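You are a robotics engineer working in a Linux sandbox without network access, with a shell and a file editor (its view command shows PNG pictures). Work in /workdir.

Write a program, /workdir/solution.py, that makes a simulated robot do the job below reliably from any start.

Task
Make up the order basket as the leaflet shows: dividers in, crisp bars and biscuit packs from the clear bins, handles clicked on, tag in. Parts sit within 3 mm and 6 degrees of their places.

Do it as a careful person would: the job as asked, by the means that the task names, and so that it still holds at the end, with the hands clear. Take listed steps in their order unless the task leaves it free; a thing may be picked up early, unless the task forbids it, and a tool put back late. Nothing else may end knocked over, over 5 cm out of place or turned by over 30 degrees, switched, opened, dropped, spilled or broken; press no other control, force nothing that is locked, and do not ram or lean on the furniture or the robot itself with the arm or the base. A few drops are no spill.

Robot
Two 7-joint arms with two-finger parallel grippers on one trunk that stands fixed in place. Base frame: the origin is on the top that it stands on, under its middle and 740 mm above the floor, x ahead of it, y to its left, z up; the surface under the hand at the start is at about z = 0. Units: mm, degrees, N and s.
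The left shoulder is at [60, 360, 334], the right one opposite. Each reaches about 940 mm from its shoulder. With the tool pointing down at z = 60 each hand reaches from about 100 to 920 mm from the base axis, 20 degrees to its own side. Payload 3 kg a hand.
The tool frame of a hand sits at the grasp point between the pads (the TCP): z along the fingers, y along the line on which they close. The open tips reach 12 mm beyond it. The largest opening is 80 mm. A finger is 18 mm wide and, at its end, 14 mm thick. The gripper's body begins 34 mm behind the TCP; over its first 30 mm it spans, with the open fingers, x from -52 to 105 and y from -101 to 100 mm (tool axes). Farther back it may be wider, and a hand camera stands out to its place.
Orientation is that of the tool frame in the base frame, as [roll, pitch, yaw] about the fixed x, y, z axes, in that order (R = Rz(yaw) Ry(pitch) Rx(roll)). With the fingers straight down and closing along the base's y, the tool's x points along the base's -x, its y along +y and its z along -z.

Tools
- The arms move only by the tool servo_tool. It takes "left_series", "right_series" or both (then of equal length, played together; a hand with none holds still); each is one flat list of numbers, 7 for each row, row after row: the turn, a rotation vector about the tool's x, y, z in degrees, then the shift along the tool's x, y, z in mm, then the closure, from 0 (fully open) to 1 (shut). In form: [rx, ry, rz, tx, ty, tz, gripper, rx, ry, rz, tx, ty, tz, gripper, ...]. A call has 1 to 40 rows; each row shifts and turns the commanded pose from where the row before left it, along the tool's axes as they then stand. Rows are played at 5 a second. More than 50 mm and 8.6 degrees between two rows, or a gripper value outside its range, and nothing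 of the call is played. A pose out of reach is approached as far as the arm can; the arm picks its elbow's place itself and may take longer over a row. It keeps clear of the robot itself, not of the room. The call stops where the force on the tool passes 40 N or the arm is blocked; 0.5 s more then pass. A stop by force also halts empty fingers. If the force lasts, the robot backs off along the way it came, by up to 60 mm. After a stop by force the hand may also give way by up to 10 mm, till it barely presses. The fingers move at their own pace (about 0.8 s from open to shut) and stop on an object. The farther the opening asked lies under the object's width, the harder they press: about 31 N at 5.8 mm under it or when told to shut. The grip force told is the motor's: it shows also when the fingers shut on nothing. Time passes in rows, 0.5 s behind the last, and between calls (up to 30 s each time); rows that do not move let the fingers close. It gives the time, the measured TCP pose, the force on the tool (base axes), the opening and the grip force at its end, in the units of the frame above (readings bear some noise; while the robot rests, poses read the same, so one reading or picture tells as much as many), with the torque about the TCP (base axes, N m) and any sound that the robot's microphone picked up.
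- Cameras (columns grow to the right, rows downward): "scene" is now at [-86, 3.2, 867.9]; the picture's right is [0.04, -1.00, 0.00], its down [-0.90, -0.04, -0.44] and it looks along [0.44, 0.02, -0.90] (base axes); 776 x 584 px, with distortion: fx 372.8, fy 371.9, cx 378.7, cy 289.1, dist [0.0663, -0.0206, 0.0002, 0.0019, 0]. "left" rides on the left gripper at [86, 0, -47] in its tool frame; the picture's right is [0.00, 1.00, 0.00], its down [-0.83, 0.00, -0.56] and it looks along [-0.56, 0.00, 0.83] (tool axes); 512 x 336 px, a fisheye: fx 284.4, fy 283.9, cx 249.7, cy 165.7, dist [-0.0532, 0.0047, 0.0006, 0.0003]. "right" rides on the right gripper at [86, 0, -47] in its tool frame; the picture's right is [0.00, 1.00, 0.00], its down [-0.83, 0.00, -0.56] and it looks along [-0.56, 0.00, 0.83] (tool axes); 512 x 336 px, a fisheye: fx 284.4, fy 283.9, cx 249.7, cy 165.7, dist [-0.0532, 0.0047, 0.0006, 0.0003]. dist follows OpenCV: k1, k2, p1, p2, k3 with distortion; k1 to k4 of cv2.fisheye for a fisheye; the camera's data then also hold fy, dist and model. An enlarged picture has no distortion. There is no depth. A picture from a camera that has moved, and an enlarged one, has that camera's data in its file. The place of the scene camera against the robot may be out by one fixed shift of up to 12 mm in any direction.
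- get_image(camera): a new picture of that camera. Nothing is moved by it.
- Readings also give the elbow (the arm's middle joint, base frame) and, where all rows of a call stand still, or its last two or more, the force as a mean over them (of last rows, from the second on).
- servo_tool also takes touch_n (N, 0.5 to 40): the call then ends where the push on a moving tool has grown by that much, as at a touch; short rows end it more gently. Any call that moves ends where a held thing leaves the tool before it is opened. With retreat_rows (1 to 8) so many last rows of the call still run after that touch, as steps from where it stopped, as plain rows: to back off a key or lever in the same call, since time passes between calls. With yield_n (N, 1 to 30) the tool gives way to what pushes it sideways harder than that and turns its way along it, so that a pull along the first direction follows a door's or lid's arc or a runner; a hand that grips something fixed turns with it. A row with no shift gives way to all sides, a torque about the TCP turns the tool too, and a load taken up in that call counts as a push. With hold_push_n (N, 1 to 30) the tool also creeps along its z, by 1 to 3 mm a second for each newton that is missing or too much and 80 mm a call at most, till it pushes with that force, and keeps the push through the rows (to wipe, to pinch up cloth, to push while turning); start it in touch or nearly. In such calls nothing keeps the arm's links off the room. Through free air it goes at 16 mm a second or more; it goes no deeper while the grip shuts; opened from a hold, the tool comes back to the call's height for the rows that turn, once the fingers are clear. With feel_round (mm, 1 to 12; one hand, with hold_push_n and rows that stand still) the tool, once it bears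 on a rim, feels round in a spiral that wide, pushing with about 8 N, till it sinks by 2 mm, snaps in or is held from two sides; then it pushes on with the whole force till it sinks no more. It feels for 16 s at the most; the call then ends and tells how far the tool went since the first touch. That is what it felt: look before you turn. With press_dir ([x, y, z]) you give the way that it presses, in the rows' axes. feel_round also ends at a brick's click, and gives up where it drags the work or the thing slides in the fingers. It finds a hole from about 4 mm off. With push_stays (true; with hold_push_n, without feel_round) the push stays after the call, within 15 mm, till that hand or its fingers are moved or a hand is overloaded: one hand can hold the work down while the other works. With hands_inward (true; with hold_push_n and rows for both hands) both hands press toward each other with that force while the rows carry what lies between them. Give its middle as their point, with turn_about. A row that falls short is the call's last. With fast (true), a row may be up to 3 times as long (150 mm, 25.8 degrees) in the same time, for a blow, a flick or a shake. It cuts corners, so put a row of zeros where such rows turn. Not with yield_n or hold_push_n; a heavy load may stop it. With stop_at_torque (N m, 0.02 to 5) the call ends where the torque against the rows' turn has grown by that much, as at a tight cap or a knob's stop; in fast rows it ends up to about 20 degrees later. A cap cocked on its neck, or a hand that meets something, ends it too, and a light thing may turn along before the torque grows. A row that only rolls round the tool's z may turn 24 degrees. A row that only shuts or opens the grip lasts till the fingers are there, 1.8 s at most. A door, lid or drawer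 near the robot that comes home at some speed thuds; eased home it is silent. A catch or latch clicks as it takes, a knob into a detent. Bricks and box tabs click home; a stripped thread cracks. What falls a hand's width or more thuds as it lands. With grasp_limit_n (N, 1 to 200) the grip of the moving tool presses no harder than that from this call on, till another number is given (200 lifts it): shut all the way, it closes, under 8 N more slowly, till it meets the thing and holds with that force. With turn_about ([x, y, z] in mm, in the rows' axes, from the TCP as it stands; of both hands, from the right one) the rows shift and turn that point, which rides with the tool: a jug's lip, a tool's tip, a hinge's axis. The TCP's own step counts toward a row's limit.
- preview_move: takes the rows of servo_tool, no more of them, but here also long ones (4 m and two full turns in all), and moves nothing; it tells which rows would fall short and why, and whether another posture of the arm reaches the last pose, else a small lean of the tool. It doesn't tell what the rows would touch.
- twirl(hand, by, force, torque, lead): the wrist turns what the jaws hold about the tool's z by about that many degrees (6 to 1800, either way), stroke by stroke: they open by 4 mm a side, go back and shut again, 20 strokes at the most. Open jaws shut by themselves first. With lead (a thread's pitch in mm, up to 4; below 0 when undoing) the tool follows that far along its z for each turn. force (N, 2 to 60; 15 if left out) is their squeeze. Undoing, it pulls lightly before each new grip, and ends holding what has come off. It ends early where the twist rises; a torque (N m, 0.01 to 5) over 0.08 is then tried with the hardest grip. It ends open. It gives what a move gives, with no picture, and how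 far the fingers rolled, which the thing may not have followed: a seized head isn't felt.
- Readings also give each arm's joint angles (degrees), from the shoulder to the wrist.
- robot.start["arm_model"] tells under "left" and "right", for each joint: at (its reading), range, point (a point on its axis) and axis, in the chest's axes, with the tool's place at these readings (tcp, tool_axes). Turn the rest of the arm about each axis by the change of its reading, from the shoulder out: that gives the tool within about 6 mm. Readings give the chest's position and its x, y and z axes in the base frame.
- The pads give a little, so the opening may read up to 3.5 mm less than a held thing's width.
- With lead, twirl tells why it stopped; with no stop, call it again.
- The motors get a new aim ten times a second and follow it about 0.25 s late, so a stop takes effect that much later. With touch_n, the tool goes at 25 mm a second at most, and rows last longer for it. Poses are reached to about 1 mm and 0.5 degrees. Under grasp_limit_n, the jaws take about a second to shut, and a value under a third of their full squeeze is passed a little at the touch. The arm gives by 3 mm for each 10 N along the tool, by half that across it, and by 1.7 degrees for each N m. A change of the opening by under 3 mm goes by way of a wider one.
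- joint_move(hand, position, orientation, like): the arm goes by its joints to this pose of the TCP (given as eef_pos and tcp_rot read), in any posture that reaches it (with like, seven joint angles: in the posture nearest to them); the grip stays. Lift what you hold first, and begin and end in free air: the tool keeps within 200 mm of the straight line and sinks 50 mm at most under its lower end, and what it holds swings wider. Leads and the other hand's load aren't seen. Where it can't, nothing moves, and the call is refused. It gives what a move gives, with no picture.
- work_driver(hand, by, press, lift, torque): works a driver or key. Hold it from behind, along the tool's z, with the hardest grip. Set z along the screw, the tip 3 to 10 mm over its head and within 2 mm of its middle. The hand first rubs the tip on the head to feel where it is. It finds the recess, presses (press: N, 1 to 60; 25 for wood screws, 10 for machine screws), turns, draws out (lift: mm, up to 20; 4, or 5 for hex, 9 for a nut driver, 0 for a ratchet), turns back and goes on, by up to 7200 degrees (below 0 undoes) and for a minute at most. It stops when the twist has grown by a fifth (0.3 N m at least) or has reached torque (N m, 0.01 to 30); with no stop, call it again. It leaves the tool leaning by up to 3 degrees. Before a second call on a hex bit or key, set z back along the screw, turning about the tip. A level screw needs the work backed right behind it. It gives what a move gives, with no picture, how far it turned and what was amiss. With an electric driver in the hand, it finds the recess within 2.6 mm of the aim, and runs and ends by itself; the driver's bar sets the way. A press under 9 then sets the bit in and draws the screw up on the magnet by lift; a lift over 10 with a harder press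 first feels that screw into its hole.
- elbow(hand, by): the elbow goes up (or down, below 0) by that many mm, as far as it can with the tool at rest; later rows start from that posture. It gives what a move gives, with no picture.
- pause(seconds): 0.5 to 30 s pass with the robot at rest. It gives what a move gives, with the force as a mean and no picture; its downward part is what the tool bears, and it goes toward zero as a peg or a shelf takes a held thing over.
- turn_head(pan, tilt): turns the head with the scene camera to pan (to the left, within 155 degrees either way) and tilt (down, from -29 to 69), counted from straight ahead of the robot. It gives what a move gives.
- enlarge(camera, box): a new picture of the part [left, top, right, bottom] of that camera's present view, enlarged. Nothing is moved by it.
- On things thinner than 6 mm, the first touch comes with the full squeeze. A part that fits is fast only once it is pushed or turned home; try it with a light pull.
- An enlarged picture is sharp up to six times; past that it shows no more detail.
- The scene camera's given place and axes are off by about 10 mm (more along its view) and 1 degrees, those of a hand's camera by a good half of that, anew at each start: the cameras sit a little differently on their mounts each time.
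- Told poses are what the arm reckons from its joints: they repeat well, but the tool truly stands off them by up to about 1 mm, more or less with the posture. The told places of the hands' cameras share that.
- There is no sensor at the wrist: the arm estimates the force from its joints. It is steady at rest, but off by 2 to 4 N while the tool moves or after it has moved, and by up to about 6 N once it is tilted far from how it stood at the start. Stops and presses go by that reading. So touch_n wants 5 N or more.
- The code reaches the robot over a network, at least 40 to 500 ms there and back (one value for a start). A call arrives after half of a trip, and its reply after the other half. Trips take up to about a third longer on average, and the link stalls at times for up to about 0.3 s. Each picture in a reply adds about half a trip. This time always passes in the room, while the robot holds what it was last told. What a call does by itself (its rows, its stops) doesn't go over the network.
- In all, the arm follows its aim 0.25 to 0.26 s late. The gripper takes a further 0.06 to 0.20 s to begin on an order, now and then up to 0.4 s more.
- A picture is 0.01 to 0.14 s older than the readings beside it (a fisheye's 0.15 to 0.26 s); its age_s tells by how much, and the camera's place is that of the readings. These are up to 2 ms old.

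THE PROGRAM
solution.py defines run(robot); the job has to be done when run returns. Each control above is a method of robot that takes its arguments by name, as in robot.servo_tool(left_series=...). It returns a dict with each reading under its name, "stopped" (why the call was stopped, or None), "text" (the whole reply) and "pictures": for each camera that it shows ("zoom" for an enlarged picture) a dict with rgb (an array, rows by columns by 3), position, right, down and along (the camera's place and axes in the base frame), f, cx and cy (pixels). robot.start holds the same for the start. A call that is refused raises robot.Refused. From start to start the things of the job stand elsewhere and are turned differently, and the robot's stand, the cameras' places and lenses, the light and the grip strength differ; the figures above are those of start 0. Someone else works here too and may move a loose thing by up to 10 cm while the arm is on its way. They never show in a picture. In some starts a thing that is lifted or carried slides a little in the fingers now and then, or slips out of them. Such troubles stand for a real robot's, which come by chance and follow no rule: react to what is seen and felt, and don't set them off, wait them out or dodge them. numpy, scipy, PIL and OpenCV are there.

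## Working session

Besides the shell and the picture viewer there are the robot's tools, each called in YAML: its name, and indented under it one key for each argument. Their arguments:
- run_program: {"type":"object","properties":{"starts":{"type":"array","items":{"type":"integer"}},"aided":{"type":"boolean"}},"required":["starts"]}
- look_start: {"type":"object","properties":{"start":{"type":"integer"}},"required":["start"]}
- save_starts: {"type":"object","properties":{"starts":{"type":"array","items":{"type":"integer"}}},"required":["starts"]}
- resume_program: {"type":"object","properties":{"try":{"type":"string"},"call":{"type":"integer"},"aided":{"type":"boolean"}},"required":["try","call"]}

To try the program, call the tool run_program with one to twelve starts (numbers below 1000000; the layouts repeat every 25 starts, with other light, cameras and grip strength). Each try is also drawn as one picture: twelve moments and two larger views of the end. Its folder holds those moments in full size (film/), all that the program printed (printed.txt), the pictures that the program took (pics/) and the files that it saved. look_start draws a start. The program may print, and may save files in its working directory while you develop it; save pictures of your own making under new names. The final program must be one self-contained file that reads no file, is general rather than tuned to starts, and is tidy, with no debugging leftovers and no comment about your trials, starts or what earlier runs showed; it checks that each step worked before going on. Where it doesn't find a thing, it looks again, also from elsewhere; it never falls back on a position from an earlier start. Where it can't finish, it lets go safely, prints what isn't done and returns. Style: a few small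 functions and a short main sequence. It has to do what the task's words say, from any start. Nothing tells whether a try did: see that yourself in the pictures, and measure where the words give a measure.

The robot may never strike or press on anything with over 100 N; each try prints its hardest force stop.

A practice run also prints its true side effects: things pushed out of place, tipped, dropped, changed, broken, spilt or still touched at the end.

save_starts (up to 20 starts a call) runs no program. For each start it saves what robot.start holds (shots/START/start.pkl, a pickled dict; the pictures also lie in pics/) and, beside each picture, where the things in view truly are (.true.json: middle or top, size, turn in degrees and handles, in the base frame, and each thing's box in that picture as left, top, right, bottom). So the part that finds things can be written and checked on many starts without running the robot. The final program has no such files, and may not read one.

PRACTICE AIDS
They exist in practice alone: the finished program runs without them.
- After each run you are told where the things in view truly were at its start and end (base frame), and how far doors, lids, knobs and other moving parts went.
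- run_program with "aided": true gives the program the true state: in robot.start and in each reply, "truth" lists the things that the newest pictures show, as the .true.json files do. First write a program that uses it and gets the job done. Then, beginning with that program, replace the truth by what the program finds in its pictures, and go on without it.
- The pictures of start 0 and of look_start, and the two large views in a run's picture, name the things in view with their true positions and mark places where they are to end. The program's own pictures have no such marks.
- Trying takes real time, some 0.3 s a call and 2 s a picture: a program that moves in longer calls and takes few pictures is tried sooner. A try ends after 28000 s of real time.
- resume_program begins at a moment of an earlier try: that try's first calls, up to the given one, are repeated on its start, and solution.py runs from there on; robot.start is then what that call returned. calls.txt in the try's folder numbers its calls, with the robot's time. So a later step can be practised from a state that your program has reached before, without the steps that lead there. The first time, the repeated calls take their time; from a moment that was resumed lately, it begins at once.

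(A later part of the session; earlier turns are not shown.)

```bash
cd /workdir; cat src/6_job.py
```

```text
# ------------------------------------------------------------------------------- what is known

SEARCH = ((0, 0), (0, 0), (2.2, 0), (-2.2, 0), (0, 2), (0, -2), (4.2, 0), (-4.2, 0))
PARTS = ("handle", "bar", "peach", "milk", "tag", "divider")


class Table:
    """The things that have been seen, and which of them are in their places."""

    def __init__(self):
        self.basket, self.leaflet = None, None
        self.loose, self.placed, self.bystanders = [], {}, []

    def things(self):
        return [thing for thing in (self.basket, self.leaflet, *self.loose, *self.placed.values()) if thing]

    def covers(self, without=None):
        """What may hide a thing from a camera."""
        return FIXED + [b for thing in self.things() if thing is not without for b in thing.blocks()]

    def obstacles(self, without=None):
        """The things and the walls; the wall ahead is right behind the leaflet."""
        ahead = carry(self.leaflet.pose, np.array([[-210, 195, 0], [210, 195, 0]]))[:, 0].max() if self.leaflet else 700
        walls = [block(frame(ahead + 500), (500, 3000, 3000)), block(frame(0, 1520), (3000, 500, 3000))]
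        return walls + self.covers(without)[len(FIXED):] + [b for thing in self.bystanders for b in thing.blocks()]

    def place(self, step):
        return self.basket.pose @ ORDER[step][1]

    def landing(self, step):
        """Where a part is put: an outer bar keeps a little farther from the rib beside its lane."""
        kind, place = ORDER[step]
        return self.basket.pose @ frame(2 * np.sign(place[0, 3]) * (kind == "bar" and abs(place[0, 3]) > 40)) @ place

    def set_basket(self, pose):
        for thing in self.placed.values():
            thing.pose = pose @ inv(self.basket.pose) @ thing.pose
        self.basket = Thing("basket", pose)

    def follow_basket(self, view, load=()):
        """Corrects the basket's pose by a view, and tells whether that showed it."""
        covers = FIXED + list(load) + [b for thing in self.placed.values() for b in thing.blocks()]
        seen = sight(view, self.basket, covers, (10, 10, 1, 5, 0.15, 0.15))
        if seen.support < 0.6:
            found = find([view], "basket", covers)
            seen = sight(view, found[0], covers, (10, 10, 1, 5, 0.15, 0.15)) if found else seen
        if seen.support >= 0.6 and seen.shown > 0.2:
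            self.set_basket(upright(seen.pose @ frame(z=RIM), 0))
            return True

    def update(self, views, search=False):
        """Corrects the loose parts by the views; with search, or where one is gone, looks for more."""
        for thing in list(self.loose):
            now = weigh(views, thing, self.covers(thing))
            if now.votes > 0.04:
                thing.pose, thing.votes = now.pose, thing.votes + now.votes
            elif now.votes < -0.06:
                self.loose.remove(thing)
                search = True
        for kind in PARTS if search else ():
            found = find(views, kind, self.covers())
            self.loose += [thing for thing in found if gap(thing.pose, self.basket.pose) < 850]

    def candidates(self, kind):
        """The surest loose parts of a kind, as many as are still needed."""
        needed = KINDS[kind].count - sum(thing.kind == kind for thing in self.placed.values())
        return sorted((thing for thing in self.loose if thing.kind == kind), key=lambda thing: -thing.votes)[:needed]

    def error(self, step):
        """How far a placed part is from its place, and how far it is turned from it."""
        pose, place = self.placed[step].pose, self.place(step)
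        return gap(pose, place), norm(turn_between(pose, place))

    def is_off(self, step, slack):
        shift, turn = self.error(step)
        return not KINDS[ORDER[step][0]].stands and (shift > 1.8 + slack or turn > 3.5 + 2 * slack)

    def measure(self, view, step, search=False):
        """Corrects a placed part's pose by a view, and tells whether that showed it well."""
        thing = self.placed[step]
        covers = self.covers(thing)
        if KINDS[thing.kind].stands:
            seen = sight(view, thing, covers, (2, 2, 2, 2, 1, 1))
            return seen.support > 0.55 and seen.shown > 0.3
        moves = [frame(x) for x in (9, -9, 18, -18)] + [frame(0, 7), frame(0, -7), frame(yaw=15), frame(yaw=-15)]
        for other in find([view], thing.kind, covers) if search else ():
            moves += [inv(thing.pose) @ upright(other.pose, FLOOR)] * bool(gap(other.pose, self.place(step)) < 60)
        seen = sight_near(view, thing, covers, (8, 8, 0.5, 8, 0.3, 0.3), moves)
        if seen:
            thing.pose = seen.pose @ frame(yaw=180 * (norm(turn_between(seen.pose, self.place(step))) > 90))
        return bool(seen)


# ------------------------------------------------------------------------------------ the job

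class Job:
    def __init__(self, robot):
        self.arms = [Arm(robot, "right"), Arm(robot, "left")]
        self.workers, self.arm = list(self.arms), None
        self.table = Table()
        self.shunned, self.failed_arms = [], []
        self.done = set()

    def use(self, arm):
        """Parks the other arm, and gives what this one has to keep clear of."""
        other, self.arm = next(other for other in self.arms if other is not arm), arm
        blocks = self.table.obstacles() + ([] if self.table.leaflet else [floor_at(270)])
        other.park(blocks + arm.blocks())
        return blocks + other.blocks()

    def costs_of(self, arms):
        return {arm: 0.7 * (arm is not self.arm) + self.failed_arms.count(arm) + (arm not in self.workers)
                for arm in arms}

    # -- looking round

    def get_ready(self):
        """Brings the hands up and away from the wall, finds the basket and measures the cameras on it."""
        for arm in self.arms:
            up = raised(arm.pose, max(350 - arm.pose[2, 3], 0))
            arm.go(up, frame(min(550 - up[0, 3], 0)) @ up)
        views = {arm: self.sweep(arm) for arm in self.arms[::-1]}
        found = find(sum(views.values(), []), "basket", FIXED, ROUGHLY) or find(self.comb(), "basket", FIXED, ROUGHLY)
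        if not found:
            raise Trouble("the basket is not to be seen")
        self.table.basket = found[0]
        for arm in self.arms:
            views[arm] += self.measure_camera(arm)
            for view in views[arm]:
                view.correct(arm.camera_fix)
        if not self.workers:
            raise Trouble("no camera could be measured")
        self.take_stock([view for arm in self.workers for view in views[arm]])

    def sweep(self, arm):
        views, blocks = [], self.use(arm)
        for posture in LOOKOUTS if arm.side == "right" else LOOKOUTS[:-1]:
            arm.travel(posture, blocks)
            views.append(arm.look())
        return views

    def comb(self, turn=0):
        """Closer views of the whole table."""
        views, middle = [], self.table.basket.pose[1, 3] if self.table.basket else -200
        for y, x in product(middle + np.arange(-520, 530, 260), (100, 350, 580)):
            arm = min(self.workers, key=lambda arm: abs(arm.linkage.points[0, 1] - y))
            views.append(self.view_of(arm, (x, y, 0), turn, 440))
        return [view for view in views if view]

    def view_of(self, arm, point, turn, distance):
        try:
            return arm.look_at(np.array(point), turn, distance, self.use(arm))
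        except Trouble:
            return None

    def measure_camera(self, arm):
        """Calibrates an arm's camera on the basket; an arm that gets no good views of it does no work."""
        views, basket = [], self.table.basket.pose
        for turn, along in ((0, -100), (-90, 0), (0, 100), (90, 0), (45, 0), (-45, 0)):
            point = (basket @ frame(along, 0, RIM))[:3, 3]
            if norm(basket[:2, 3] - arm.linkage.points[0, :2]) < 700:
                views += filter(None, [self.view_of(arm, point, turn, 360)])
            fix = calibrate(views, basket) if len(views) >= 4 else None
            if fix is not None:
                arm.camera_fix = fix
                return views
        self.workers.remove(arm)
        return []

    def take_stock(self, views):
        table = self.table
        for basket in find(views, "basket", FIXED)[:1]:
            table.set_basket(basket.pose)
        table.leaflet = next(iter(find(views, "leaflet", FIXED + table.basket.blocks())), table.leaflet)
        table.update(views, search=True)
        for kind in {*BYSTANDERS} - {thing.kind for thing in table.bystanders}:
            table.bystanders += [thing for thing in find(views, kind, FIXED) if gap(thing.pose, table.basket.pose) > 520][:1]

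    # -- fetching

    def hover(self, arm, way, without=None):
        """Brings an arm to the beginning of a way, and gives that pose."""
        blocks = self.use(arm)
        found = way.hover(arm, self.table.obstacles(without))
        if not found:
            raise Trouble("the arm finds no posture")
        arm.travel(found[0], blocks, found[2])
        return found[2]

    def choose(self, step, attempt):
        """Plans how to fetch a part for this step; where none is known or in reach, looks round again."""
        table, kind = self.table, ORDER[step][0]
        things = table.candidates(kind)
        plan = things and plan_carry(self.costs_of(self.workers), things, table.landing(step), table.obstacles,
                                     self.shunned)
        if not plan:
            self.take_stock(self.comb((0, 60, -60)[attempt % 3]))
            raise Trouble("no %s was found within reach" % kind)
        return plan

    def look_before_pick(self, arm, thing):
        """Upright parts are looked at from the side, since their ends do not show from straight above."""
        above = arm.aim
        if KINDS[thing.kind].stands:
            arm.go(min((above @ frame(y=side) for side in (90, -90)), key=lambda pose: pose[0, 3]))
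        view, votes = arm.look(), thing.votes
        if KINDS[thing.kind].stands:
            arm.go(above)
        self.table.update([view])
        if thing not in self.table.loose or thing.votes == votes:
            self.table.loose = [other for other in self.table.loose if other is not thing]
            self.table.update([view], search=True)
            raise Trouble("the %s is not where it was" % thing.kind)

    def reach_round(self, arm, way, width):
        """Lowers the open fingers round a part. Where a clear bin's wall stops one, it keeps closer to the part."""
        low, clear = way.low, way.clear
        for side in (0, 1, -1):
            aside = frame(y=side * (arm.asked_opening - width) / 2)
            arm.go(clear @ aside, speed=40)
            if arm.move(low @ aside, speed=25, touch_n=7):
                return
            if arm.pose[2, 3] < low[2, 3] + 10:
                arm.grip(width + 2)
                arm.move(low @ aside, speed=15, touch_n=7)
                return
            arm.go(clear @ aside, speed=40)
        raise Trouble("something is in the way of the fingers")

    def pick(self, plan):
        arm, (thing, hold, flip, skew, roll) = plan.arm, plan.grasp
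        self.shunned.append(plan.way.low)
        arm.grip(plan.way.opening)
        above = self.hover(arm, plan.way, thing)
        self.look_before_pick(arm, thing)
        way = way_to_pick(*plan.grasp, self.table.obstacles(thing))
        if not way:
            raise Trouble("there is no room for the hand")
        arm.go(way.clear)
        self.reach_round(arm, way, hold.width)
        arm.grip(0, grasp_limit_n=200 if KINDS[thing.kind].stands else 12)
        slack = hold.width * (1 / np.cos(np.radians(abs(skew) + abs(roll))) - 1) + abs(skew) / 4 + abs(roll) / 7
        if not max(hold.width - 4, 1.5) < arm.opening < hold.width + 2 + slack:
            arm.grip(way.opening)
            raise Trouble("the fingers missed the %s" % thing.kind)
        self.shunned.pop()
        self.table.loose.remove(thing)
        askew = np.clip((arm.opening - hold.width + 0.3) / (slack + 0.01), 0, 1)
        arm.held, arm.hold, arm.way_back, arm.failed_puts = thing, hold, way, 0
        deeper = way.low[2, 3] - arm.pose[2, 3]
        arm.in_hand = inv(raised(frame(yaw=flip) @ hold.tool(askew * skew, askew * roll), -deeper))
        arm.go(raised(arm.aim, 35), speed=60)
        arm.go(above)

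    def put_back(self, arm):
        """Sets the held part down where it was taken from."""
        way = arm.way_back
        above = self.hover(arm, way)
        arm.go(way.clear, speed=80)
        arm.move(raised(way.low, -2), speed=12, touch_n=9)
        self.table.loose.append(arm.held)
        self.let_go(arm, way, above)

    def let_go(self, arm, way, above):
        arm.held = None
        arm.grip(way.opening)
        arm.go(raised(arm.aim, way.clear[2, 3] - way.low[2, 3]), speed=60)
        arm.go(above)

    # -- putting in

    def line_up(self, arm, step, attitude):
        """The way to put the held part, by a fresh look at it and at the basket."""
        view, kind = arm.look(), arm.held.kind
        seen = sight(view, Thing(kind, view.tool @ arm.in_hand), [], (4, 0.6, 2, 1, 2, 0.6))
        if seen.support > 0.6 and not KINDS[kind].stands:
            arm.in_hand = inv(view.tool) @ seen.pose
        before = self.table.place(step)
        self.table.follow_basket(view, Thing(kind, arm.aim @ arm.in_hand).blocks())
        if gap(before, self.table.place(step)) > 15:
            raise Trouble("the basket has been moved")
        way = self.way_in(arm, step, attitude)
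        if not way:
            raise Trouble("there is no room for the hand")
        return way

    def way_in(self, arm, step, attitude):
        table = self.table
        return way_to_put(arm.held.kind, inv(arm.in_hand), arm.hold.width, table.landing(step), attitude, table.obstacles())

    def put(self, arm, step):
        kind, table = arm.held.kind, self.table
        arm.failed_puts += 1
        ways = [(self.way_in(arm, step, one), one) for one in attitudes(kind)[:1 if kind == "tag" else None]]
        _, way, attitude = best_way({arm: 0}, ways, table.obstacles(), self.shunned)
        self.shunned.append(way.low)
        above = self.hover(arm, way)
        way = self.line_up(arm, step, attitude)
        arm.go(way.clear)
        for along, across in SEARCH if KINDS[kind].stands else SEARCH[:1]:
            way = self.line_up(arm, step, attitude) if KINDS[kind].stands else way
            if self.lower(arm, way.low, along, across):
                self.shunned.pop()
                table.placed[step] = Thing(kind, table.place(step))
                return self.let_go(arm, way, above)
            arm.go(raised(arm.pose, way.clear[2, 3] - arm.pose[2, 3]), way.clear, speed=40)
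        raise Trouble("the %s does not go in" % kind)

    def lower(self, arm, low, along, across):
        """Lowers the held part to its place, a little aside of it; False if it stops on the way."""
        kind = arm.held.kind
        end = np.sign(arm.in_hand[0, 0]) * KINDS[kind].solids[0][1][0]

        def tool(out, height, tilt=0.0):
            """The tool's pose for the part's lower corner on the camera's side."""
            corner = frame(end + np.sign(end) * out, across, height, pitch=np.sign(end) * tilt)
            return low @ arm.in_hand @ corner @ frame(-end) @ inv(arm.in_hand)

        if not KINDS[kind].stands:
            if not arm.move(low, speed=25, touch_n=7):
                arm.move(raised(arm.pose, 2))
            return arm.pose[2, 3] < low[2, 3] + 12
        if kind == "divider":
            depth = RIM - FLOOR
            arm.go(tool(-6, depth + 3, 6), speed=50)
            if arm.move(tool(2.5, depth - 5.5, 6), tool(2.5, depth - 8), speed=12, touch_n=7):
                arm.move(tool(2, -6), speed=20, touch_n=8)
            return arm.pose[2, 3] < low[2, 3] + 15
        depth, clicks = SOCKET_TOP - RIM, arm.clicks
        if arm.move(tool(along, depth + 4), speed=25, touch_n=7):
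            arm.move(tool(along, -4), speed=8, touch_n=7)
        for force in (16, 28) if kind == "handle" and arm.pose[2, 3] < low[2, 3] + depth - 4 else ():
            arm.move(raised(arm.aim, -12), speed=10, touch_n=force)
            if arm.clicks > clicks:
                return True
        return arm.clicks > clicks or arm.pose[2, 3] < low[2, 3] + depth / 2

    # -- checking

    def views_of(self, point, turns):
        arm = self.arm if self.arm in self.workers else self.workers[0]
        return filter(None, (self.view_of(arm, point, turn, 310) for turn in turns))

    def locate(self, step):
        """Measures a placed part, from where the hand is or from other sides. One that lies elsewhere is loose again."""
        table, kind, views = self.table, ORDER[step][0], []
        at_once = [self.arm.look()] if self.arm in self.workers else []
        for view in chain(at_once, self.views_of(table.place(step)[:3, 3], (0, 90, -90, 45, -45))):
            views.append(view)
            if table.follow_basket(view) and table.measure(view, step, search=len(views) > 1):
                return
        unseen, needed = table.placed.pop(step), len(table.candidates(kind))
        table.update(views, search=True)
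        if len(table.candidates(kind)) <= needed:
            table.placed[step] = unseen
        raise Trouble("the %s is not in its place" % kind)

    def draw(self, step):
        """Draws a bar or pack to its place, with the shut fingertips on its top; gives the pose it began at."""
        table, thing = self.table, self.table.placed[step]
        blocks, place = table.obstacles(thing), table.place(step)
        arm, way, tool = best_way(self.costs_of(self.arms), ways_to_draw(thing, place, blocks), blocks, self.shunned)
        self.shunned.append(way.low)
        arm.grip(0, grasp_limit_n=200)
        above = self.hover(arm, way, thing)
        arm.go(way.clear)
        arm.move(raised(way.low, -6), speed=15, touch_n=6)
        lag = (place - thing.pose)[:2, 3] * 0.8 / max(gap(place, thing.pose), 2)
        goal = frame(*lag, arm.pose[2, 3] - 1.5 - (place @ tool)[2, 3]) @ place @ tool
        arm.move(raised(arm.pose, -1.5), goal, speed=10, touch_n=18)
        thing.pose = place
        arm.move(raised(arm.pose, 25), speed=50)
        arm.move(above)
        return self.shunned.pop()

    def settle(self, step):
        """Checks a part, and draws a bar or pack that lies askew to its place."""
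        before, drawn_at = np.inf, None
        for attempt in range(5):
            self.locate(step)
            if not self.table.is_off(step, 0.4 + attempt / 6):
                return
            error = np.dot(self.table.error(step), (1, 0.5))
            if error > 0.6 * before:
                self.shunned.append(drawn_at)
            before, drawn_at = error, self.draw(step)
        raise Trouble("the %s stays askew" % ORDER[step][0])

    def inspect(self, steps):
        """Measures bars or packs that lie together from two sides, and gives those that are off."""
        table, offsets = self.table, {step: [] for step in steps}
        middle = np.mean([table.place(step)[:3, 3] for step in steps], axis=0)
        for view in self.views_of(middle + [0, 0, 30], (90, -90, 0, 45, -45)):
            for step in steps if table.follow_basket(view) else ():
                if table.measure(view, step):
                    offset = inv(table.place(step)) @ table.placed[step].pose
                    offsets[step].append([*offset[:2, 3], 0, heading(offset)])
            if min(map(len, offsets.values())) >= 2:
                break
        for step in filter(offsets.get, steps):
            table.placed[step].pose = table.place(step) @ frame(*np.median(offsets[step], axis=0))
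        return offsets

    # -- steps and troubles

    def recover(self, trouble, step):
        """Brings the working hand up; it keeps what it still holds."""
        print("Step %d: %s" % (step + 1, trouble))
        arm = self.arm
        self.failed_arms.append(arm)
        if arm.held and arm.opening < max(arm.hold.width - 6, 1.5):
            if norm((arm.pose - self.table.place(step))[:2, 3]) < 70:
                self.table.placed[step] = Thing(arm.held.kind, self.table.place(step))
            else:
                self.table.loose.append(arm.held)
            arm.held = None
        arm.move(raised(arm.pose, max(TRAVEL_HEIGHT + 80 * bool(arm.held) + 25 - arm.pose[2, 3], 1)), speed=100)

    def complete(self, step):
        """Does a step, with fresh tries after troubles; tells whether its part is in the basket."""
        self.failed_arms, unsettled = [], 0
        for attempt in range(10):
            try:
                if self.arm.held and self.arm.failed_puts >= 2:
                    self.put_back(self.arm)
                if step not in self.table.placed:
                    if not self.arm.held:
                        self.pick(self.choose(step, attempt))
                    self.put(self.arm, step)
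                self.settle(step)
                self.done.add(step)
                break
            except Trouble as trouble:
                self.recover(trouble, step)
                unsettled += step in self.table.placed
                if unsettled >= 3:
                    break
        return step in self.table.placed

    def refine(self, steps):
        """Draws those of these bars or packs that a closer inspection finds off their places."""
        for attempt in range(4):
            seen = [step for step, offsets in self.inspect(steps).items() if offsets]
            off = [step for step in seen if self.table.is_off(step, attempt / 5)]
            self.done = (self.done | {*seen}) - {step for step in off if self.table.is_off(step, 1.2)}
            if not off or attempt == 3:
                return
            for step in off:
                try:
                    self.draw(step)
                except Trouble as trouble:
                    self.recover(trouble, step)

    def make_up(self):
        for kind, steps in groupby(range(len(ORDER)), key=lambda step: ORDER[step][0]):
            steps = list(steps)
            if not all(self.complete(step) for step in steps):
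                return
            if not KINDS[kind].stands:
                self.refine(steps)

    def leave(self):
        """Sets down what is still held and takes the hands away."""
        if self.arm.held:
            self.put_back(self.arm)
        self.arm.park(self.use(self.arm))


def run(robot):
    job = Job(robot)
    try:
        job.get_ready()
        job.make_up()
        job.leave()
    except Trouble as trouble:
        print("Stopped:", trouble)
    left = [kind for step, (kind, _) in enumerate(ORDER) if step not in job.done]
    print("Not done: " + ", ".join(left) if left else "The basket is made up.")
```

```bash
cd /workdir; cat vlib.py logs.py tr.sh mk.sh truthlib.py devsrc/*.py; ls runs | tail -12; ls runs/023_start115 runs/023_start115/pics | head -60
```

```text
import pickle,sys,time,os
from logs import *
for f in ('src/0_head.py','src/1_things.py','src/2_see.py','src/3_arm.py','src/4_move.py','src/5_plan.py','src/6_job.py','truthlib.py'): exec(compile(open('/workdir/'+f).read(),f,'exec'))
np.set_printoptions(precision=2,suppress=True,linewidth=170)
def fingers(tool,opening):
    return [block(tool@frame(0,s*(opening/2+8),0),(11,9,13),1) for s in(-1,1)]+[block(tool@frame(0,s*(opening/2+20),-22),(11,14,16),1) for s in(-1,1)]+[block(tool@frame(0,0,-60),(21,105,26),1)]
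def mkview(l,fix=None):
    tool=told_pose(l['read'],l['name'])
    return View(pic(l),l.get('extra',{}).get('fix',np.eye(4)) if fix is None else fix,tool,l['read'][l['name']+'_opening'])
def draw(view,im,kind,pose,col=(0,255,0),sc=1,s=None):
    seen=inv(view.pose)@pose; P=contour(kind,inv(seen)[:3,3])[0]
    for p in view.pixels(seen,P): cv2.circle(im,tuple(np.round((p+.5)*sc*16-8).astype(int).tolist()),8,col,-1,cv2.LINE_AA,4)
    if s:
        for p in s.matches[2]: cv2.circle(im,tuple(np.round((p+.5)*sc*16-8).astype(int).tolist()),8,(255,0,255),-1,cv2.LINE_AA,4)
def err(a,b,sym=180):
    e=inv(b)@a; return np.r_[e[:3,3],(heading(e)+sym/2)%sym-sym/2]
def truths(l): return [t for t in map(true_thing,l['truth']) if t]
def shotlog(s,c):
    import json
    st=pickle.load(open(f'/workdir/shots/{s}/start.pkl','rb'))
    return dict(name=c,tag='start',read=st,pic={k:v for k,v in st['pictures'][c].items() if k!='rgb'},file=f'/workdir/shots/{s}/pics/000_{c}.png',truth=json.load(open(f'/workdir/shots/{s}/pics/000_{c}.true.json'))['things'])
def holder(kind,pose): return [block(pose@frame(z=2),(100,22,10))] if kind in KINDS and KINDS[kind].stands and pose[2,3]<20 else []
def zof(kind): return 8 if kind in KINDS and KINDS[kind].stands else 2 if kind in('bar',)+PACKS else 0
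import glob,pickle,cv2,numpy as np,os
def load(n,s='*'):
    d=glob.glob(f'/workdir/runs/{n:03d}_start{s}')[0]
    L=pickle.load(open(d+'/log.pkl','rb')); F=sorted((f for f in glob.glob(d+'/pics/*.png') if not os.path.basename(f).startswith('000_')),key=lambda f:int(os.path.basename(f).split('_')[0]))
    assert len(F)==len(L),(len(F),len(L))
    for l,f in zip(L,F): l['file']=f
    return L
def pic(l):
    return dict(l['pic'],rgb=cv2.imread(l['file'])[:,:,::-1].copy())
def sheet(ims,cols,out='/workdir/v/a.png',sc=1,names=None):
    h=max(i.shape[0] for i in ims); w=max(i.shape[1] for i in ims); o=[]
    for k,i in enumerate(ims):
        c=np.zeros((h,w,3),np.uint8); c[:i.shape[0],:i.shape[1]]=i if i.ndim==3 else i[...,None]
        if sc!=1: c=cv2.resize(c,None,fx=sc,fy=sc,interpolation=cv2.INTER_CUBIC if sc>1 else cv2.INTER_AREA)
        if names: cv2.putText(c,str(names[k]),(4,14),0,0.45,(255,255,0),1)
        o.append(c)
    while len(o)%cols: o.append(o[0]*0)
    cv2.imwrite(out,np.vstack([np.hstack(o[k:k+cols]) for k in range(0,len(o),cols)])[:,:,::-1])
# usage: tr.sh run start [grep pattern]
cut -c1-200 /workdir/runs/$1_start$2/trace.txt | sed 's/the force on the tool changed by as much as was asked.*/TOUCH/; s/measured/meas/; s/vs truth/~/; s/lined: held/held/; s/basket/b/; s/, /,/g; s/ 0\.0 y/ y/g; s/ t0)/)/g' | grep -v "TOUCH'}$" | grep -E "${3:-.}"
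cd /workdir; python3 build.py src/[0-9]_*.py truthlib.py devsrc/trace.py devsrc/spy.py && python3 -m pyflakes solution.py 2>/dev/null; python3 -c "exec(open('/workdir/solution.py').read())"
NAMES={'small order basket':('basket',0),'basket divider':('divider',0),'pick-up tag':('tag',0),'crisp bar':('bar',90),'milk biscuit pack':('milk',90),'peach biscuit pack':('peach',90),'clip-on handle':('handle',90),'leaflet':('leaflet',0)}
def true_thing(t):
    if t['name'] not in NAMES: return None
    k,off=NAMES[t['name']]
    P=frame(t['centre'][0],t['centre'][1],t['foot_top_z'][0],t['yaw']+off)
    if k=='leaflet': P=P@frame(0,-96,0)
    return Thing(k,P)


class Job:
    def __init__(self, robot):
        self.robot = robot
        self.arms = [Arm(robot, "left"), Arm(robot, "right")]
        self.things, self.placed = [], []
        self.absorb()

    def absorb(self):
        for t in self.robot.truth or []:
            new = true_thing(t)
            if not new: continue
            if any(a.held and a.held.kind == new.kind and gap(a.pose @ a.in_hand, new.pose) < 60 for a in self.arms):
                a=[a for a in self.arms if a.held][0]
                P=a.pose@a.in_hand; say('  in hand truth', t['centre'], t['yaw'], t['tilt'], 'model', carry(P,np.array([[0,0,KINDS[new.kind].solids and max(m[2]+h[2] for m,h in KINDS[new.kind].solids)/2]]))[0], heading(P))
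                continue
            old = sorted([o for o in self.things if o.kind == new.kind and not any(a.held is o for a in self.arms)], key=lambda o: gap(o.pose, new.pose))
            full = len([o for o in self.things if o.kind == new.kind]) >= (KINDS[new.kind].count if new.kind in KINDS else 9)
            if old and (gap(old[0].pose, new.pose) < 25 or full):
                if gap(old[0].pose, new.pose) > 3: say('  moved', new.kind, old[0].pose[:3,3], new.pose[:3,3], t['tilt'])
                if abs((heading(new.pose)-heading(old[0].pose)+180)%360-180)>90: new.pose=new.pose@frame(yaw=180)
                old[0].pose = new.pose; old[0].tilt=t['tilt']; old[0].t=t
            else:
                self.things.append(new)

    def look(self, camera, tag):
        self.robot.tag = tag
        a=[a for a in self.arms if a.held]
        self.robot.extra = dict(things=[(t.kind,t.pose.copy()) for t in self.things], held=(a[0].held.kind,a[0].in_hand) if a else None)
        self.robot.get_image(camera=camera); self.absorb()

    @property
    def basket(self):
        return next(t for t in self.things if t.kind == "basket")

    def obstacles(self, without=None):
        return [b for thing in self.things if thing is not without for b in thing.blocks()]

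    def hover(self, arm, way, without):
        other = next(a for a in self.arms if a is not arm)
        other.park(self.obstacles(arm.held) + arm.blocks())
        found = arm.linkage.posture(between(way.poses, 2), self.obstacles(without), arm.joints)
        if not found: raise Trouble("no posture")
        arm.travel(found[0], self.obstacles(arm.held) + other.blocks(), way.poses[-1])
        say('  hover', arm.side, arm.joints, 'asked', found[0])

    def pick(self, plan):
        arm, thing = plan.arm, plan.thing
        arm.grip(plan.pick.opening)
        self.hover(arm, plan.pick, thing)
        before = thing.pose.copy()
        self.look(arm.side, 'pick '+thing.kind)
        if gap(before, thing.pose) > 6: raise Trouble('moved')
        low, clear, top = [thing.pose @ inv(before) @ p for p in plan.pick.poses]
        arm.go(clear)
        arm.go(low, speed=30, touch_n=8)
        say('  low err', arm.pose[:3,3]-low[:3,3], turn_between(low, arm.pose), arm.joints)
        arm.grip(0, grasp_limit_n=200 if KINDS[thing.kind].stands else LIMIT)
        say('  shut', arm.opening, arm.reply[arm.side+'_finger_force'], arm.force)
        if arm.opening < plan.hold.width - 5 or arm.opening < 1:
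            arm.grip(plan.pick.opening); arm.go(clear, top); raise Trouble('empty')
        flip = min((0,180), key=lambda f: norm(turn_between(thing.pose @ frame(yaw=f) @ plan.hold.tool(), low)))
        arm.held, arm.in_hand = thing, inv(plan.hold.tool())
        arm.go(clear, speed=60); arm.go(top)

    def put(self, plan, place):
        arm, thing = plan.arm, plan.thing
        before = self.basket.pose.copy()
        self.hover(arm, plan.put, thing)
        self.look(arm.side, 'put '+thing.kind)
        low, clear, top = [self.basket.pose @ inv(before) @ p for p in plan.put.poses]
        arm.go(clear)
        self.look(arm.side, 'putlow '+thing.kind)
        say('  clear err', arm.pose[:3,3]-clear[:3,3], turn_between(clear, arm.pose), arm.joints, arm.force)
        if KINDS[thing.kind].stands:
            arm.move(raised(low, -3), speed=30, touch_n=8)
            say('  touch', arm.pose[:3,3]-low[:3,3], arm.force, arm.opening)
            if thing.kind == 'handle':
                for f in (15, 25, 35):
                    if arm.pose[2,3]-low[2,3] < 0.5: break
                    arm.move(raised(low, -10), speed=10, touch_n=f)
                    say('  push', f, arm.pose[:3,3]-low[:3,3], arm.force, arm.opening)
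                z=arm.pose.copy()
                arm.move(raised(z, 6), speed=10, touch_n=7)
                say('  pull', arm.pose[:3,3]-low[:3,3], arm.force, arm.opening)
                arm.move(z, speed=10)
        else:
            arm.go(low, speed=30, touch_n=8)
            say('  low err', arm.pose[:3,3]-low[:3,3], turn_between(low, arm.pose), arm.joints)
        thing.pose = self.basket.pose @ place
        arm.held = None
        arm.grip(plan.put.opening)
        arm.go(clear, speed=60); arm.go(top)
        self.look(arm.side, 'check '+thing.kind)
        err = inv(self.basket.pose @ place) @ thing.pose
        say('  RESULT', thing.kind, err[:3,3], (heading(err)+90)%180-90, getattr(thing,'tilt',None))
        self.placed.append(thing)

LIMIT = 10
def run(robot):
    job = Job(robot)
    for arm, other in (job.arms, job.arms[::-1]):
        arm.park(job.obstacles() + other.blocks())
    job.look('scene', 'survey')
    say([t.kind for t in job.things])
    last = None
    for kind, place in ORDER:
        for attempt in range(3):
            todo = [t for t in job.things if t.kind == kind and t not in job.placed]
            if not todo: say('none', kind); break
            plan = plan_carry({a: 0.7 * (a is not last) for a in job.arms}, todo, job.basket.pose @ place, job.obstacles)
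            if not plan: say('no plan', kind); break
            last = plan.arm
            say(kind, plan.thing.pose[:2,3], plan.arm.side, 'cost', plan.cost, plan.hold.grip[0,3], plan.hold.pitch, plan.hold.width, plan.pick.opening, 'fall', plan.put.poses[0][2,3]-(place@plan.hold.tool())[2,3])
            try:
                job.pick(plan); job.put(plan, place); break
            except Trouble as t:
                say('TROUBLE', t)
                arm = plan.arm
                if arm.held and arm.opening > 1: return
                arm.held = None; arm.grip(40); arm.move(raised(arm.pose, max(5, 200-arm.pose[2,3])))
                job.look(arm.side, 'trouble'); arm.park(job.obstacles()); job.look('scene', 'trouble')
    last.park(job.obstacles())
    job.look('scene', 'end')


class Job:
    def __init__(self, robot):
        self.robot = robot
        self.arms = [Arm(robot, "left"), Arm(robot, "right")]
        self.things, self.placed = [], []
        self.absorb()

    def absorb(self):
        for t in self.robot.truth or []:
            new = true_thing(t)
            if not new: continue
            if any(a.held and a.held.kind == new.kind and gap(a.pose @ a.in_hand, new.pose) < 60 for a in self.arms):
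                a=[a for a in self.arms if a.held][0]
                P=a.pose@a.in_hand; say('  in hand truth', t['centre'], t['yaw'], t['tilt'], 'model', carry(P,np.array([[0,0,KINDS[new.kind].solids and max(m[2]+h[2] for m,h in KINDS[new.kind].solids)/2]]))[0], heading(P))
                continue
            old = sorted([o for o in self.things if o.kind == new.kind and not any(a.held is o for a in self.arms)], key=lambda o: gap(o.pose, new.pose))
            full = len([o for o in self.things if o.kind == new.kind]) >= (KINDS[new.kind].count if new.kind in KINDS else 9)
            if old and (gap(old[0].pose, new.pose) < 25 or full):
                if gap(old[0].pose, new.pose) > 3: say('  moved', new.kind, old[0].pose[:3,3], new.pose[:3,3], t['tilt'])
                if abs((heading(new.pose)-heading(old[0].pose)+180)%360-180)>90: new.pose=new.pose@frame(yaw=180)
                old[0].pose = new.pose; old[0].tilt=t['tilt']; old[0].t=t
            else:
                self.things.append(new)

    def look(self, camera, tag):
        self.robot.tag = tag
        a=[a for a in self.arms if a.held]
        self.robot.extra = dict(things=[(t.kind,t.pose.copy()) for t in self.things], held=(a[0].held.kind,a[0].in_hand) if a else None)
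        self.robot.get_image(camera=camera); self.absorb()

    @property
    def basket(self):
        return next(t for t in self.things if t.kind == "basket")

    def obstacles(self, without=None):
        return [b for thing in self.things if thing is not without for b in thing.blocks()]

    def hover(self, arm, way, without):
        other = next(a for a in self.arms if a is not arm)
        other.park(self.obstacles(arm.held) + arm.blocks())
        found = arm.linkage.posture(between(way.poses, 2), self.obstacles(without), arm.joints)
        if not found: raise Trouble("no posture")
        arm.travel(found[0], self.obstacles(arm.held) + other.blocks(), way.poses[-1])
        say('  hover', arm.side, arm.joints, 'asked', found[0])

    def pick(self, plan):
        arm, thing = plan.arm, plan.thing
        arm.grip(plan.pick.opening)
        self.hover(arm, plan.pick, thing)
        before = thing.pose.copy()
        self.look(arm.side, 'pick '+thing.kind)
        if gap(before, thing.pose) > 6: raise Trouble('moved')
        low, clear, top = [thing.pose @ inv(before) @ p for p in plan.pick.poses]
        arm.go(clear)
        arm.go(low, speed=30, touch_n=8)
        say('  low err', arm.pose[:3,3]-low[:3,3], turn_between(low, arm.pose), arm.joints)
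        arm.grip(0, grasp_limit_n=200 if KINDS[thing.kind].stands else LIMIT)
        say('  shut', arm.opening, arm.reply[arm.side+'_finger_force'], arm.force)
        if arm.opening < plan.hold.width - 5 or arm.opening < 1:
            arm.grip(plan.pick.opening); arm.go(clear, top); raise Trouble('empty')
        flip = min((0,180), key=lambda f: norm(turn_between(thing.pose @ frame(yaw=f) @ plan.hold.tool(), low)))
        arm.held, arm.in_hand = thing, inv(plan.hold.tool())
        arm.go(clear, speed=60); arm.go(top)

    def put(self, plan, place):
        arm, thing = plan.arm, plan.thing
        before = self.basket.pose.copy()
        self.hover(arm, plan.put, thing)
        self.look(arm.side, 'put '+thing.kind)
        low, clear, top = [self.basket.pose @ inv(before) @ p for p in plan.put.poses]
        arm.go(clear)
        self.look(arm.side, 'putlow '+thing.kind)
        say('  clear err', arm.pose[:3,3]-clear[:3,3], turn_between(clear, arm.pose), arm.joints, arm.force)
        if KINDS[thing.kind].stands:
            arm.move(raised(low, -3), speed=30, touch_n=8)
            say('  touch', arm.pose[:3,3]-low[:3,3], arm.force, arm.opening)
            if thing.kind == 'handle':
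                for f in (15, 25, 35):
                    if arm.pose[2,3]-low[2,3] < 0.5: break
                    arm.move(raised(low, -10), speed=10, touch_n=f)
                    say('  push', f, arm.pose[:3,3]-low[:3,3], arm.force, arm.opening)
                z=arm.pose.copy()
                arm.move(raised(z, 6), speed=10, touch_n=7)
                say('  pull', arm.pose[:3,3]-low[:3,3], arm.force, arm.opening); self.look('scene','pull'); say([(t['centre'],t['tilt']) for t in self.robot.truth if 'basket' in t['name'] or 'clip' in t['name']])
< truncated lines 263-324 >
        plan = plan_carry({job.arms[0]:0}, todo, job.basket.pose @ place, job.obstacles)
        job.pick(plan); job.put(plan, place)


class Job:
    def __init__(self, robot):
        self.robot = robot
        self.arms = [Arm(robot, "left"), Arm(robot, "right")]
        self.things, self.placed = [], []
        self.absorb()

    def absorb(self):
        for t in self.robot.truth or []:
            new = true_thing(t)
            if not new: continue
            if any(a.held and a.held.kind == new.kind and gap(a.pose @ a.in_hand, new.pose) < 60 for a in self.arms):
                a=[a for a in self.arms if a.held][0]
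                P=a.pose@a.in_hand; say('  in hand truth', t['centre'], t['yaw'], t['tilt'], 'model', carry(P,np.array([[0,0,KINDS[new.kind].solids and max(m[2]+h[2] for m,h in KINDS[new.kind].solids)/2]]))[0], heading(P))
                continue
            old = sorted([o for o in self.things if o.kind == new.kind and not any(a.held is o for a in self.arms)], key=lambda o: gap(o.pose, new.pose))
            full = len([o for o in self.things if o.kind == new.kind]) >= (KINDS[new.kind].count if new.kind in KINDS else 9)
            if old and (gap(old[0].pose, new.pose) < 25 or full):
                if 0: say('  moved', new.kind, old[0].pose[:3,3], new.pose[:3,3], t['tilt'])
                if abs((heading(new.pose)-heading(old[0].pose)+180)%360-180)>90: new.pose=new.pose@frame(yaw=180)
                old[0].pose = new.pose; old[0].tilt=t['tilt']; old[0].t=t
            else:
                self.things.append(new)

    def look(self, camera, tag):
        self.robot.tag = tag
        a=[a for a in self.arms if a.held]
        self.robot.extra = dict(things=[(t.kind,t.pose.copy()) for t in self.things], held=(a[0].held.kind,a[0].in_hand) if a else None)
        self.robot.get_image(camera=camera); self.absorb()

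    @property
    def basket(self):
        return next(t for t in self.things if t.kind == "basket")

    def obstacles(self, without=None):
        return [b for thing in self.things if thing is not without for b in thing.blocks()]

    def hover(self, arm, way, without):
        other = next(a for a in self.arms if a is not arm)
        other.park(self.obstacles(arm.held) + arm.blocks())
        found = arm.linkage.posture(between(way.poses, 2), self.obstacles(without), arm.joints)
        if not found: raise Trouble("no posture")
        arm.travel(found[0], self.obstacles(arm.held) + other.blocks(), way.poses[-1])
        say('  hover', arm.side, arm.joints, 'asked', found[0])

    def pick(self, plan):
        arm, thing = plan.arm, plan.thing
        arm.grip(plan.pick.opening)
        self.hover(arm, plan.pick, thing)
        before = thing.pose.copy()
        self.look(arm.side, 'pick '+thing.kind)
        if gap(before, thing.pose) > 6: raise Trouble('moved')
        low, clear, top = [thing.pose @ inv(before) @ p for p in plan.pick.poses]
        arm.go(clear)
        arm.go(low, speed=30, touch_n=8)
        say('  low err', arm.pose[:3,3]-low[:3,3], turn_between(low, arm.pose), arm.joints)
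        arm.grip(0, grasp_limit_n=200 if KINDS[thing.kind].stands else LIMIT)
        say('  shut', arm.opening, arm.reply[arm.side+'_finger_force'], arm.force)
        if arm.opening < plan.hold.width - 5 or arm.opening < 1:
            arm.grip(plan.pick.opening); arm.go(clear, top); raise Trouble('empty')
        flip = min((0,180), key=lambda f: norm(turn_between(thing.pose @ frame(yaw=f) @ plan.hold.tool(), low)))
        arm.held, arm.in_hand = thing, inv(plan.hold.tool())
        arm.go(clear, speed=60); arm.go(top)

    def put(self, plan, place):
        arm, thing = plan.arm, plan.thing
        before = self.basket.pose.copy()
        self.hover(arm, plan.put, thing)
        self.look(arm.side, 'put '+thing.kind)
        low, clear, top = [self.basket.pose @ inv(before) @ p for p in plan.put.poses]
        arm.go(clear)
        self.look(arm.side, 'putlow '+thing.kind)
        say('  clear err', arm.pose[:3,3]-clear[:3,3], turn_between(clear, arm.pose), arm.joints, arm.force)
        if KINDS[thing.kind].stands:
            arm.move(raised(low, -3), speed=30, touch_n=8)
            say('  touch', arm.pose[:3,3]-low[:3,3], arm.force, arm.opening)
            if thing.kind == 'handle':
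                for f in (15, 25, 35):
                    if arm.pose[2,3]-low[2,3] < 0.5: break
                    arm.move(raised(low, -10), speed=10, touch_n=f)
                    say('  push', f, arm.pose[:3,3]-low[:3,3], arm.force, arm.opening)
                z=arm.pose.copy()
                arm.move(raised(z, 6), speed=10, touch_n=7)
                say('  pull', arm.pose[:3,3]-low[:3,3], arm.force, arm.opening)
                arm.move(z, speed=10)
        else:
            arm.go(low, speed=30, touch_n=8)
            say('  low err', arm.pose[:3,3]-low[:3,3], turn_between(low, arm.pose), arm.joints)
        thing.pose = self.basket.pose @ place
        arm.held = None
        arm.grip(plan.put.opening)
        arm.go(clear, speed=60); arm.go(top)
        self.look(arm.side, 'check '+thing.kind)
        err = inv(self.basket.pose @ place) @ thing.pose
        say('  RESULT', thing.kind, err[:3,3], (heading(err)+90)%180-90, getattr(thing,'tilt',None))
        self.placed.append(thing)

LIMIT = 10

def run(robot):
    job = Job(robot)
    HIGH = block(frame(z=-230), (3000, 3000, 500))
    left, right = job.arms
    for arm in job.arms: arm.move(raised(arm.pose, max(1, 350-arm.pose[2,3])))
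    for arm, other in (job.arms, job.arms[::-1]):
        arm.park([HIGH] + other.blocks())
    job.look('scene', 'survey')
    for arm, other in (job.arms, job.arms[::-1]):
        for q in LOOKOUTS[::-1] if arm is right else LOOKOUTS[-2::-1]:
            if np.abs(q-arm.joints).max()>5: arm.travel(q, [HIGH]+other.blocks())
            job.look(arm.side, 'survey')
        if arm is left: arm.park([HIGH]+other.blocks())
    for arm, other in (job.arms[::-1], job.arms):
        n=0
        for turn, u in ((0,-100),(-90,0),(0,100),(90,0)):
            target = (job.basket.pose @ frame(u,0,RIM))[:3,3]
            back = np.degrees(np.arctan2(*(arm.linkage.points[0]-target)[1::-1]))
            for pitch in (20,0,34,-10):
                T = frame(*target, back+turn) @ DOWN @ frame(pitch=pitch-34) @ frame(yaw=90) @ frame(z=-360) @ inv(CAMERA)
                f = arm.linkage.posture([T], [HIGH]+other.blocks(), arm.joints)
                if f and f[1]<2: break
            else: say('no view',arm.side,turn,u); continue
            arm.travel(f[0],[HIGH]+other.blocks(),T); job.look(arm.side,'calib'); n+=1
            if turn==-90: job.look(arm.side,'again')
        say(arm.side,n,'views')
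        if arm is right: arm.park([HIGH]+other.blocks())


def run(robot):
    for k in ('left_eef_pos','left_tcp_rot','left_joint angles','right_eef_pos','right_joint angles','left_elbow','left_wrist_force','text'): print(k, robot.start.get(k))
    robot.turn_head(pan=40, tilt=35)
    robot.get_image(camera='scene'); robot.get_image(camera='left')


import sys as _sys, io as _io, pickle as _pk, time as _time, traceback as _tb
class Spy:
    """development wrapper: counts calls, keeps truth and picture metadata"""
    def __init__(s, robot):
        s.r=robot; s.start=robot.start; s.Refused=robot.Refused; s.n=0; s.log=[]; s.truth=robot.start.get('truth'); s.tag=''; s.read=robot.start; s.extra={}
    def __getattr__(s,name):
        f=getattr(s.r,name)
        def call(**kw):
            s.n+=1
            try: r=f(**kw)
            except s.Refused as e:
                print('   REFUSED',name,{k:np.round(v,1).tolist() if isinstance(v,list) and len(v)<8 else '' for k,v in kw.items()},'from',s.read.get(kw.get('hand','')+'_joint angles'),str(e)[:200]); raise
            if 'hold_push_n' in kw and not getattr(s,'told',0): s.told=1; open('push.txt','w').write(r['text'])
            if 'clock' in r: s.read=r
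            if r.get('pictures'):
                s.truth=r.get('truth')
                for c,p in r['pictures'].items():
                    s.log.append(dict(n=s.n,name=c,cam=kw.get('camera'),tag=s.tag,pic={k:v for k,v in p.items() if k!='rgb'},truth=s.truth,read={k:v for k,v in s.read.items() if k not in('pictures','text','truth','arm_model')},extra=dict(s.extra)))
            odd={k:(v.split('; the comm')[0].replace('the force on the tool changed by as much as was asked','TOUCH') if isinstance(v,str) else v) for k,v in r.items() if not k.startswith(('left_','right_','chest','head','left joints allow','right joints allow','stops so far')) and k not in('text','pictures','truth','clock') and not k.startswith('stopped in') and v}
            if odd: print('   [%d %s t=%.0f] %s'%(s.n,name,s.read['clock'],str(odd)[:260]))
            return r
        return call
    def save(s): _pk.dump(s.log,open('log.pkl','wb'))
def say(*a):
    print('[%d t=%.0f]'%(SPY.n,SPY.read['clock']),*[np.round(x,1).tolist() if isinstance(x,(np.ndarray,float)) else x for x in a])
_run=run
def run(robot):
    global SPY
    SPY=Spy(robot); _out=_sys.stdout; _sys.stdout=_buf=_io.StringIO()
    try: _run(SPY)
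    except Exception: _tb.print_exc(); print(_tb.format_exc())
    finally:
        SPY.save(); say('end; cpu',_time.process_time()); _sys.stdout=_out
        open('trace.txt','w').write(_buf.getvalue()); print('\n'.join(l[:150] for l in _buf.getvalue().splitlines() if l.startswith(('Step','Stopped','Not done','The basket','Trace','  File')) or 'Error' in l)[-700:])


# development tracing
def _truth(kind):
    return [(true_thing(t),t) for t in (SPY.truth or []) if true_thing(t) and true_thing(t).kind==kind]
def _err(kind,pose):
    h=max(m[2]+k[2] for m,k in KINDS[kind].solids)/2 if kind!='leaflet' else 0
    c=carry(pose,np.array([[0,0,h]]))[0]; T=_truth(kind)
    if not T: return 'no truth'
    th,t=min(T,key=lambda a:norm(np.subtract(a[1]['centre'],c)))
    tc=np.array(t['centre']) if kind!='leaflet' else th.pose[:3,3]
    e=pose[:3,:3].T@(c-tc)
    return '(%.1f %.1f %.1f y%.1f t%d)'%(*e,(heading(pose)-heading(th.pose)+90)%180-90,t['tilt'])
def _wrap(cls,name,before=None,after=None):
    f=getattr(cls,name)
    def g(self,*a,**k):
        if before: before(self,*a,**k)
        r=f(self,*a,**k)
        if after: after(self,r,*a,**k)
        return r
    setattr(cls,name,g)
JOB=[None]
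def _look(arm):
    import sys
    fr=sys._getframe(2); names=[]
    while fr and len(names)<3:
        if fr.f_code.co_name not in('g','<dictcomp>'): names.append(fr.f_code.co_name)
        fr=fr.f_back
    t=JOB[0].table; SPY.tag='<'.join(names)
    SPY.extra=dict(things=[(x.kind,x.pose.copy()) for x in t.things()],placed={k:v.pose.copy() for k,v in t.placed.items()},held=(arm.held.kind,arm.in_hand.copy()) if arm.held else None,aim=arm.aim.copy(),fix=arm.camera_fix.copy())
_wrap(Arm,'look',_look)
_wrap(Job,'__init__',after=lambda s,r,robot:JOB.__setitem__(0,s))
def _stock(s,r,views):
    say('stock',[a.side for a in s.workers],' '.join('%s(%.0f,%.0f)%.2f'%(t.kind[:3],*t.pose[:2,3],t.votes) for t in s.table.bystanders+s.table.things()))
_wrap(Job,'take_stock',after=_stock)
_wrap(Job,'measure_camera',after=lambda s,r,arm:say('camera',arm.side,len(r),arm.camera_fix[:3,3]))
_wrap(Job,'pick',lambda s,p:say('PICK',p.grasp[0].kind,p.grasp[0].pose[:2,3],p.arm.side,'cost',float(p.cost),p.grasp[1].grip[[0,2],3],p.grasp[1].pitch,p.grasp[1].width,p.grasp[2:]),lambda s,r,p:say('  picked',p.arm.opening))
_wrap(Job,'look_before_pick',after=lambda s,r,arm,t:say('  seen',_err(t.kind,t.pose)))
_sight=sight; LAST={}
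def sight(view,thing,*a,**k):
    r=_sight(view,thing,*a,**k); LAST[thing.kind]='%.2f/%.2f/%.2f'%(r.shown,r.support,r.firmness); return r
_sn=sight_near
def sight_near(view,thing,*a,**k):
    r=_sn(view,thing,*a,**k)
    if r: LAST[thing.kind]='%.2f/%.2f/%.2f'%(r.shown,r.support,r.firmness)
    return r
def _lined(s,r,arm,step,turn):
    d=frame(yaw=0)@arm.hold.tool()@arm.in_hand
    say('  lined: held',LAST.get(arm.held.kind),_err(arm.held.kind,arm.aim@arm.in_hand),'slid',d[:3,3],'pitch %.1f'%np.degrees(np.arcsin(-d[2,0])),'basket',LAST.get('basket'),_err('basket',s.table.basket.pose),'fall %.0f tilt %.0f cam %s'%((r.low@arm.in_hand)[2,3]-s.table.place(step)[2,3],np.degrees(np.arccos(min(1,(r.low@arm.in_hand)[2,2]))),'%d/%d'%(turn[0]+turn[2],np.sign(-arm.hold.grip[0,3]))))
_wrap(Job,'line_up',after=_lined)
_wrap(Job,'lower',after=lambda s,r,arm,low,a,b:KINDS[arm.held.kind].stands and say('  lowered',r,(a,b),arm.pose[:3,3]-low[:3,3],arm.force))
def _meas(s,r,view,step,search=False):
    s=JOB[0]; t=s.table.placed[step]; e=inv(s.table.place(step))@t.pose
    say('  measured',t.kind,r,LAST.get(t.kind),e[:3,3],'yaw %.1f'%heading(e),'vs truth',_err(t.kind,t.pose),'basket',LAST.get('basket'),_err('basket',s.table.basket.pose))
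_wrap(Table,'measure',after=_meas)
def _drawn(s,low,step):
    e=inv(s.table.basket.pose)@low; say('  drawn',s.arm.side[0],e[:2,3].round(),'yaw %.0f lean %.0f'%(heading(e),np.degrees(np.arccos(min(1,-e[2,2])))),'dz %.1f'%(s.arm.touch[2,3]-low[2,3]))
_wrap(Job,'draw',after=_drawn)
def _moved(s,r,*a,**k):
    if k.get('touch_n')==6: s.touch=s.pose
_wrap(Arm,'move',after=_moved)

def _rel(step):
    T=JOB[0].table; kind=ORDER[step][0]; B=_truth('basket'); P=_truth(kind)
    if not B or not P: return ''
    b=B[0][0].pose
    if norm(turn_between(b,T.basket.pose))>90: b=b@frame(yaw=180)
    pl=b@ORDER[step][1]; th=min(P,key=lambda a:gap(a[0].pose,pl))[0]; e=inv(pl)@th.pose
    return 'true(%.1f %.1f y%.0f)'%(*e[:2,3],(heading(e)+90)%180-90)
def _insp(s,r,steps):
    for k,v in r.items(): say('  inspected',k,np.array(v)[:,[0,1,3]] if v else None,_rel(k))
_wrap(Job,'inspect',after=_insp)
_wrap(Job,'put_back',lambda s,arm:say('PUT BACK'))
_wrap(Job,'hover',after=lambda s,r,arm,way,*a:gap(r,way.top)>5 and say('  low hover',r[2,3],arm.joints.round()))
021_start106
021_start107
021_start109
021_start113
022_start13
022_start38
023_start108
023_start110
023_start115
023_start116
023_start131
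023_start138
runs/023_start115:
calls.txt
film
film.png
log.pkl
pics
printed.txt
solution.py
trace.txt

runs/023_start115/pics:
000_left.json
000_left.png
000_right.json
000_right.png
000_scene.json
000_scene.png
006_left.json
006_left.png
008_left.json
008_left.png
013_left.json
013_left.png
023_right.json
023_right.png
025_right.json
025_right.png
030_right.json
030_right.png
033_right.json
033_right.png
037_right.json
037_right.png
041_right.json
041_right.png
045_right.json
045_right.png
049_right.json
049_right.png
057_right.json
057_right.png
070_right.json
070_right.png
073_right.json
073_right.png
082_right.json
082_right.png
085_right.json
085_right.png
090_right.json
090_right.png
098_right.json
098_right.png
110_right.json
110_right.png
112_right.json
112_right.png
120_right.json
120_right.png
123_right.json
```

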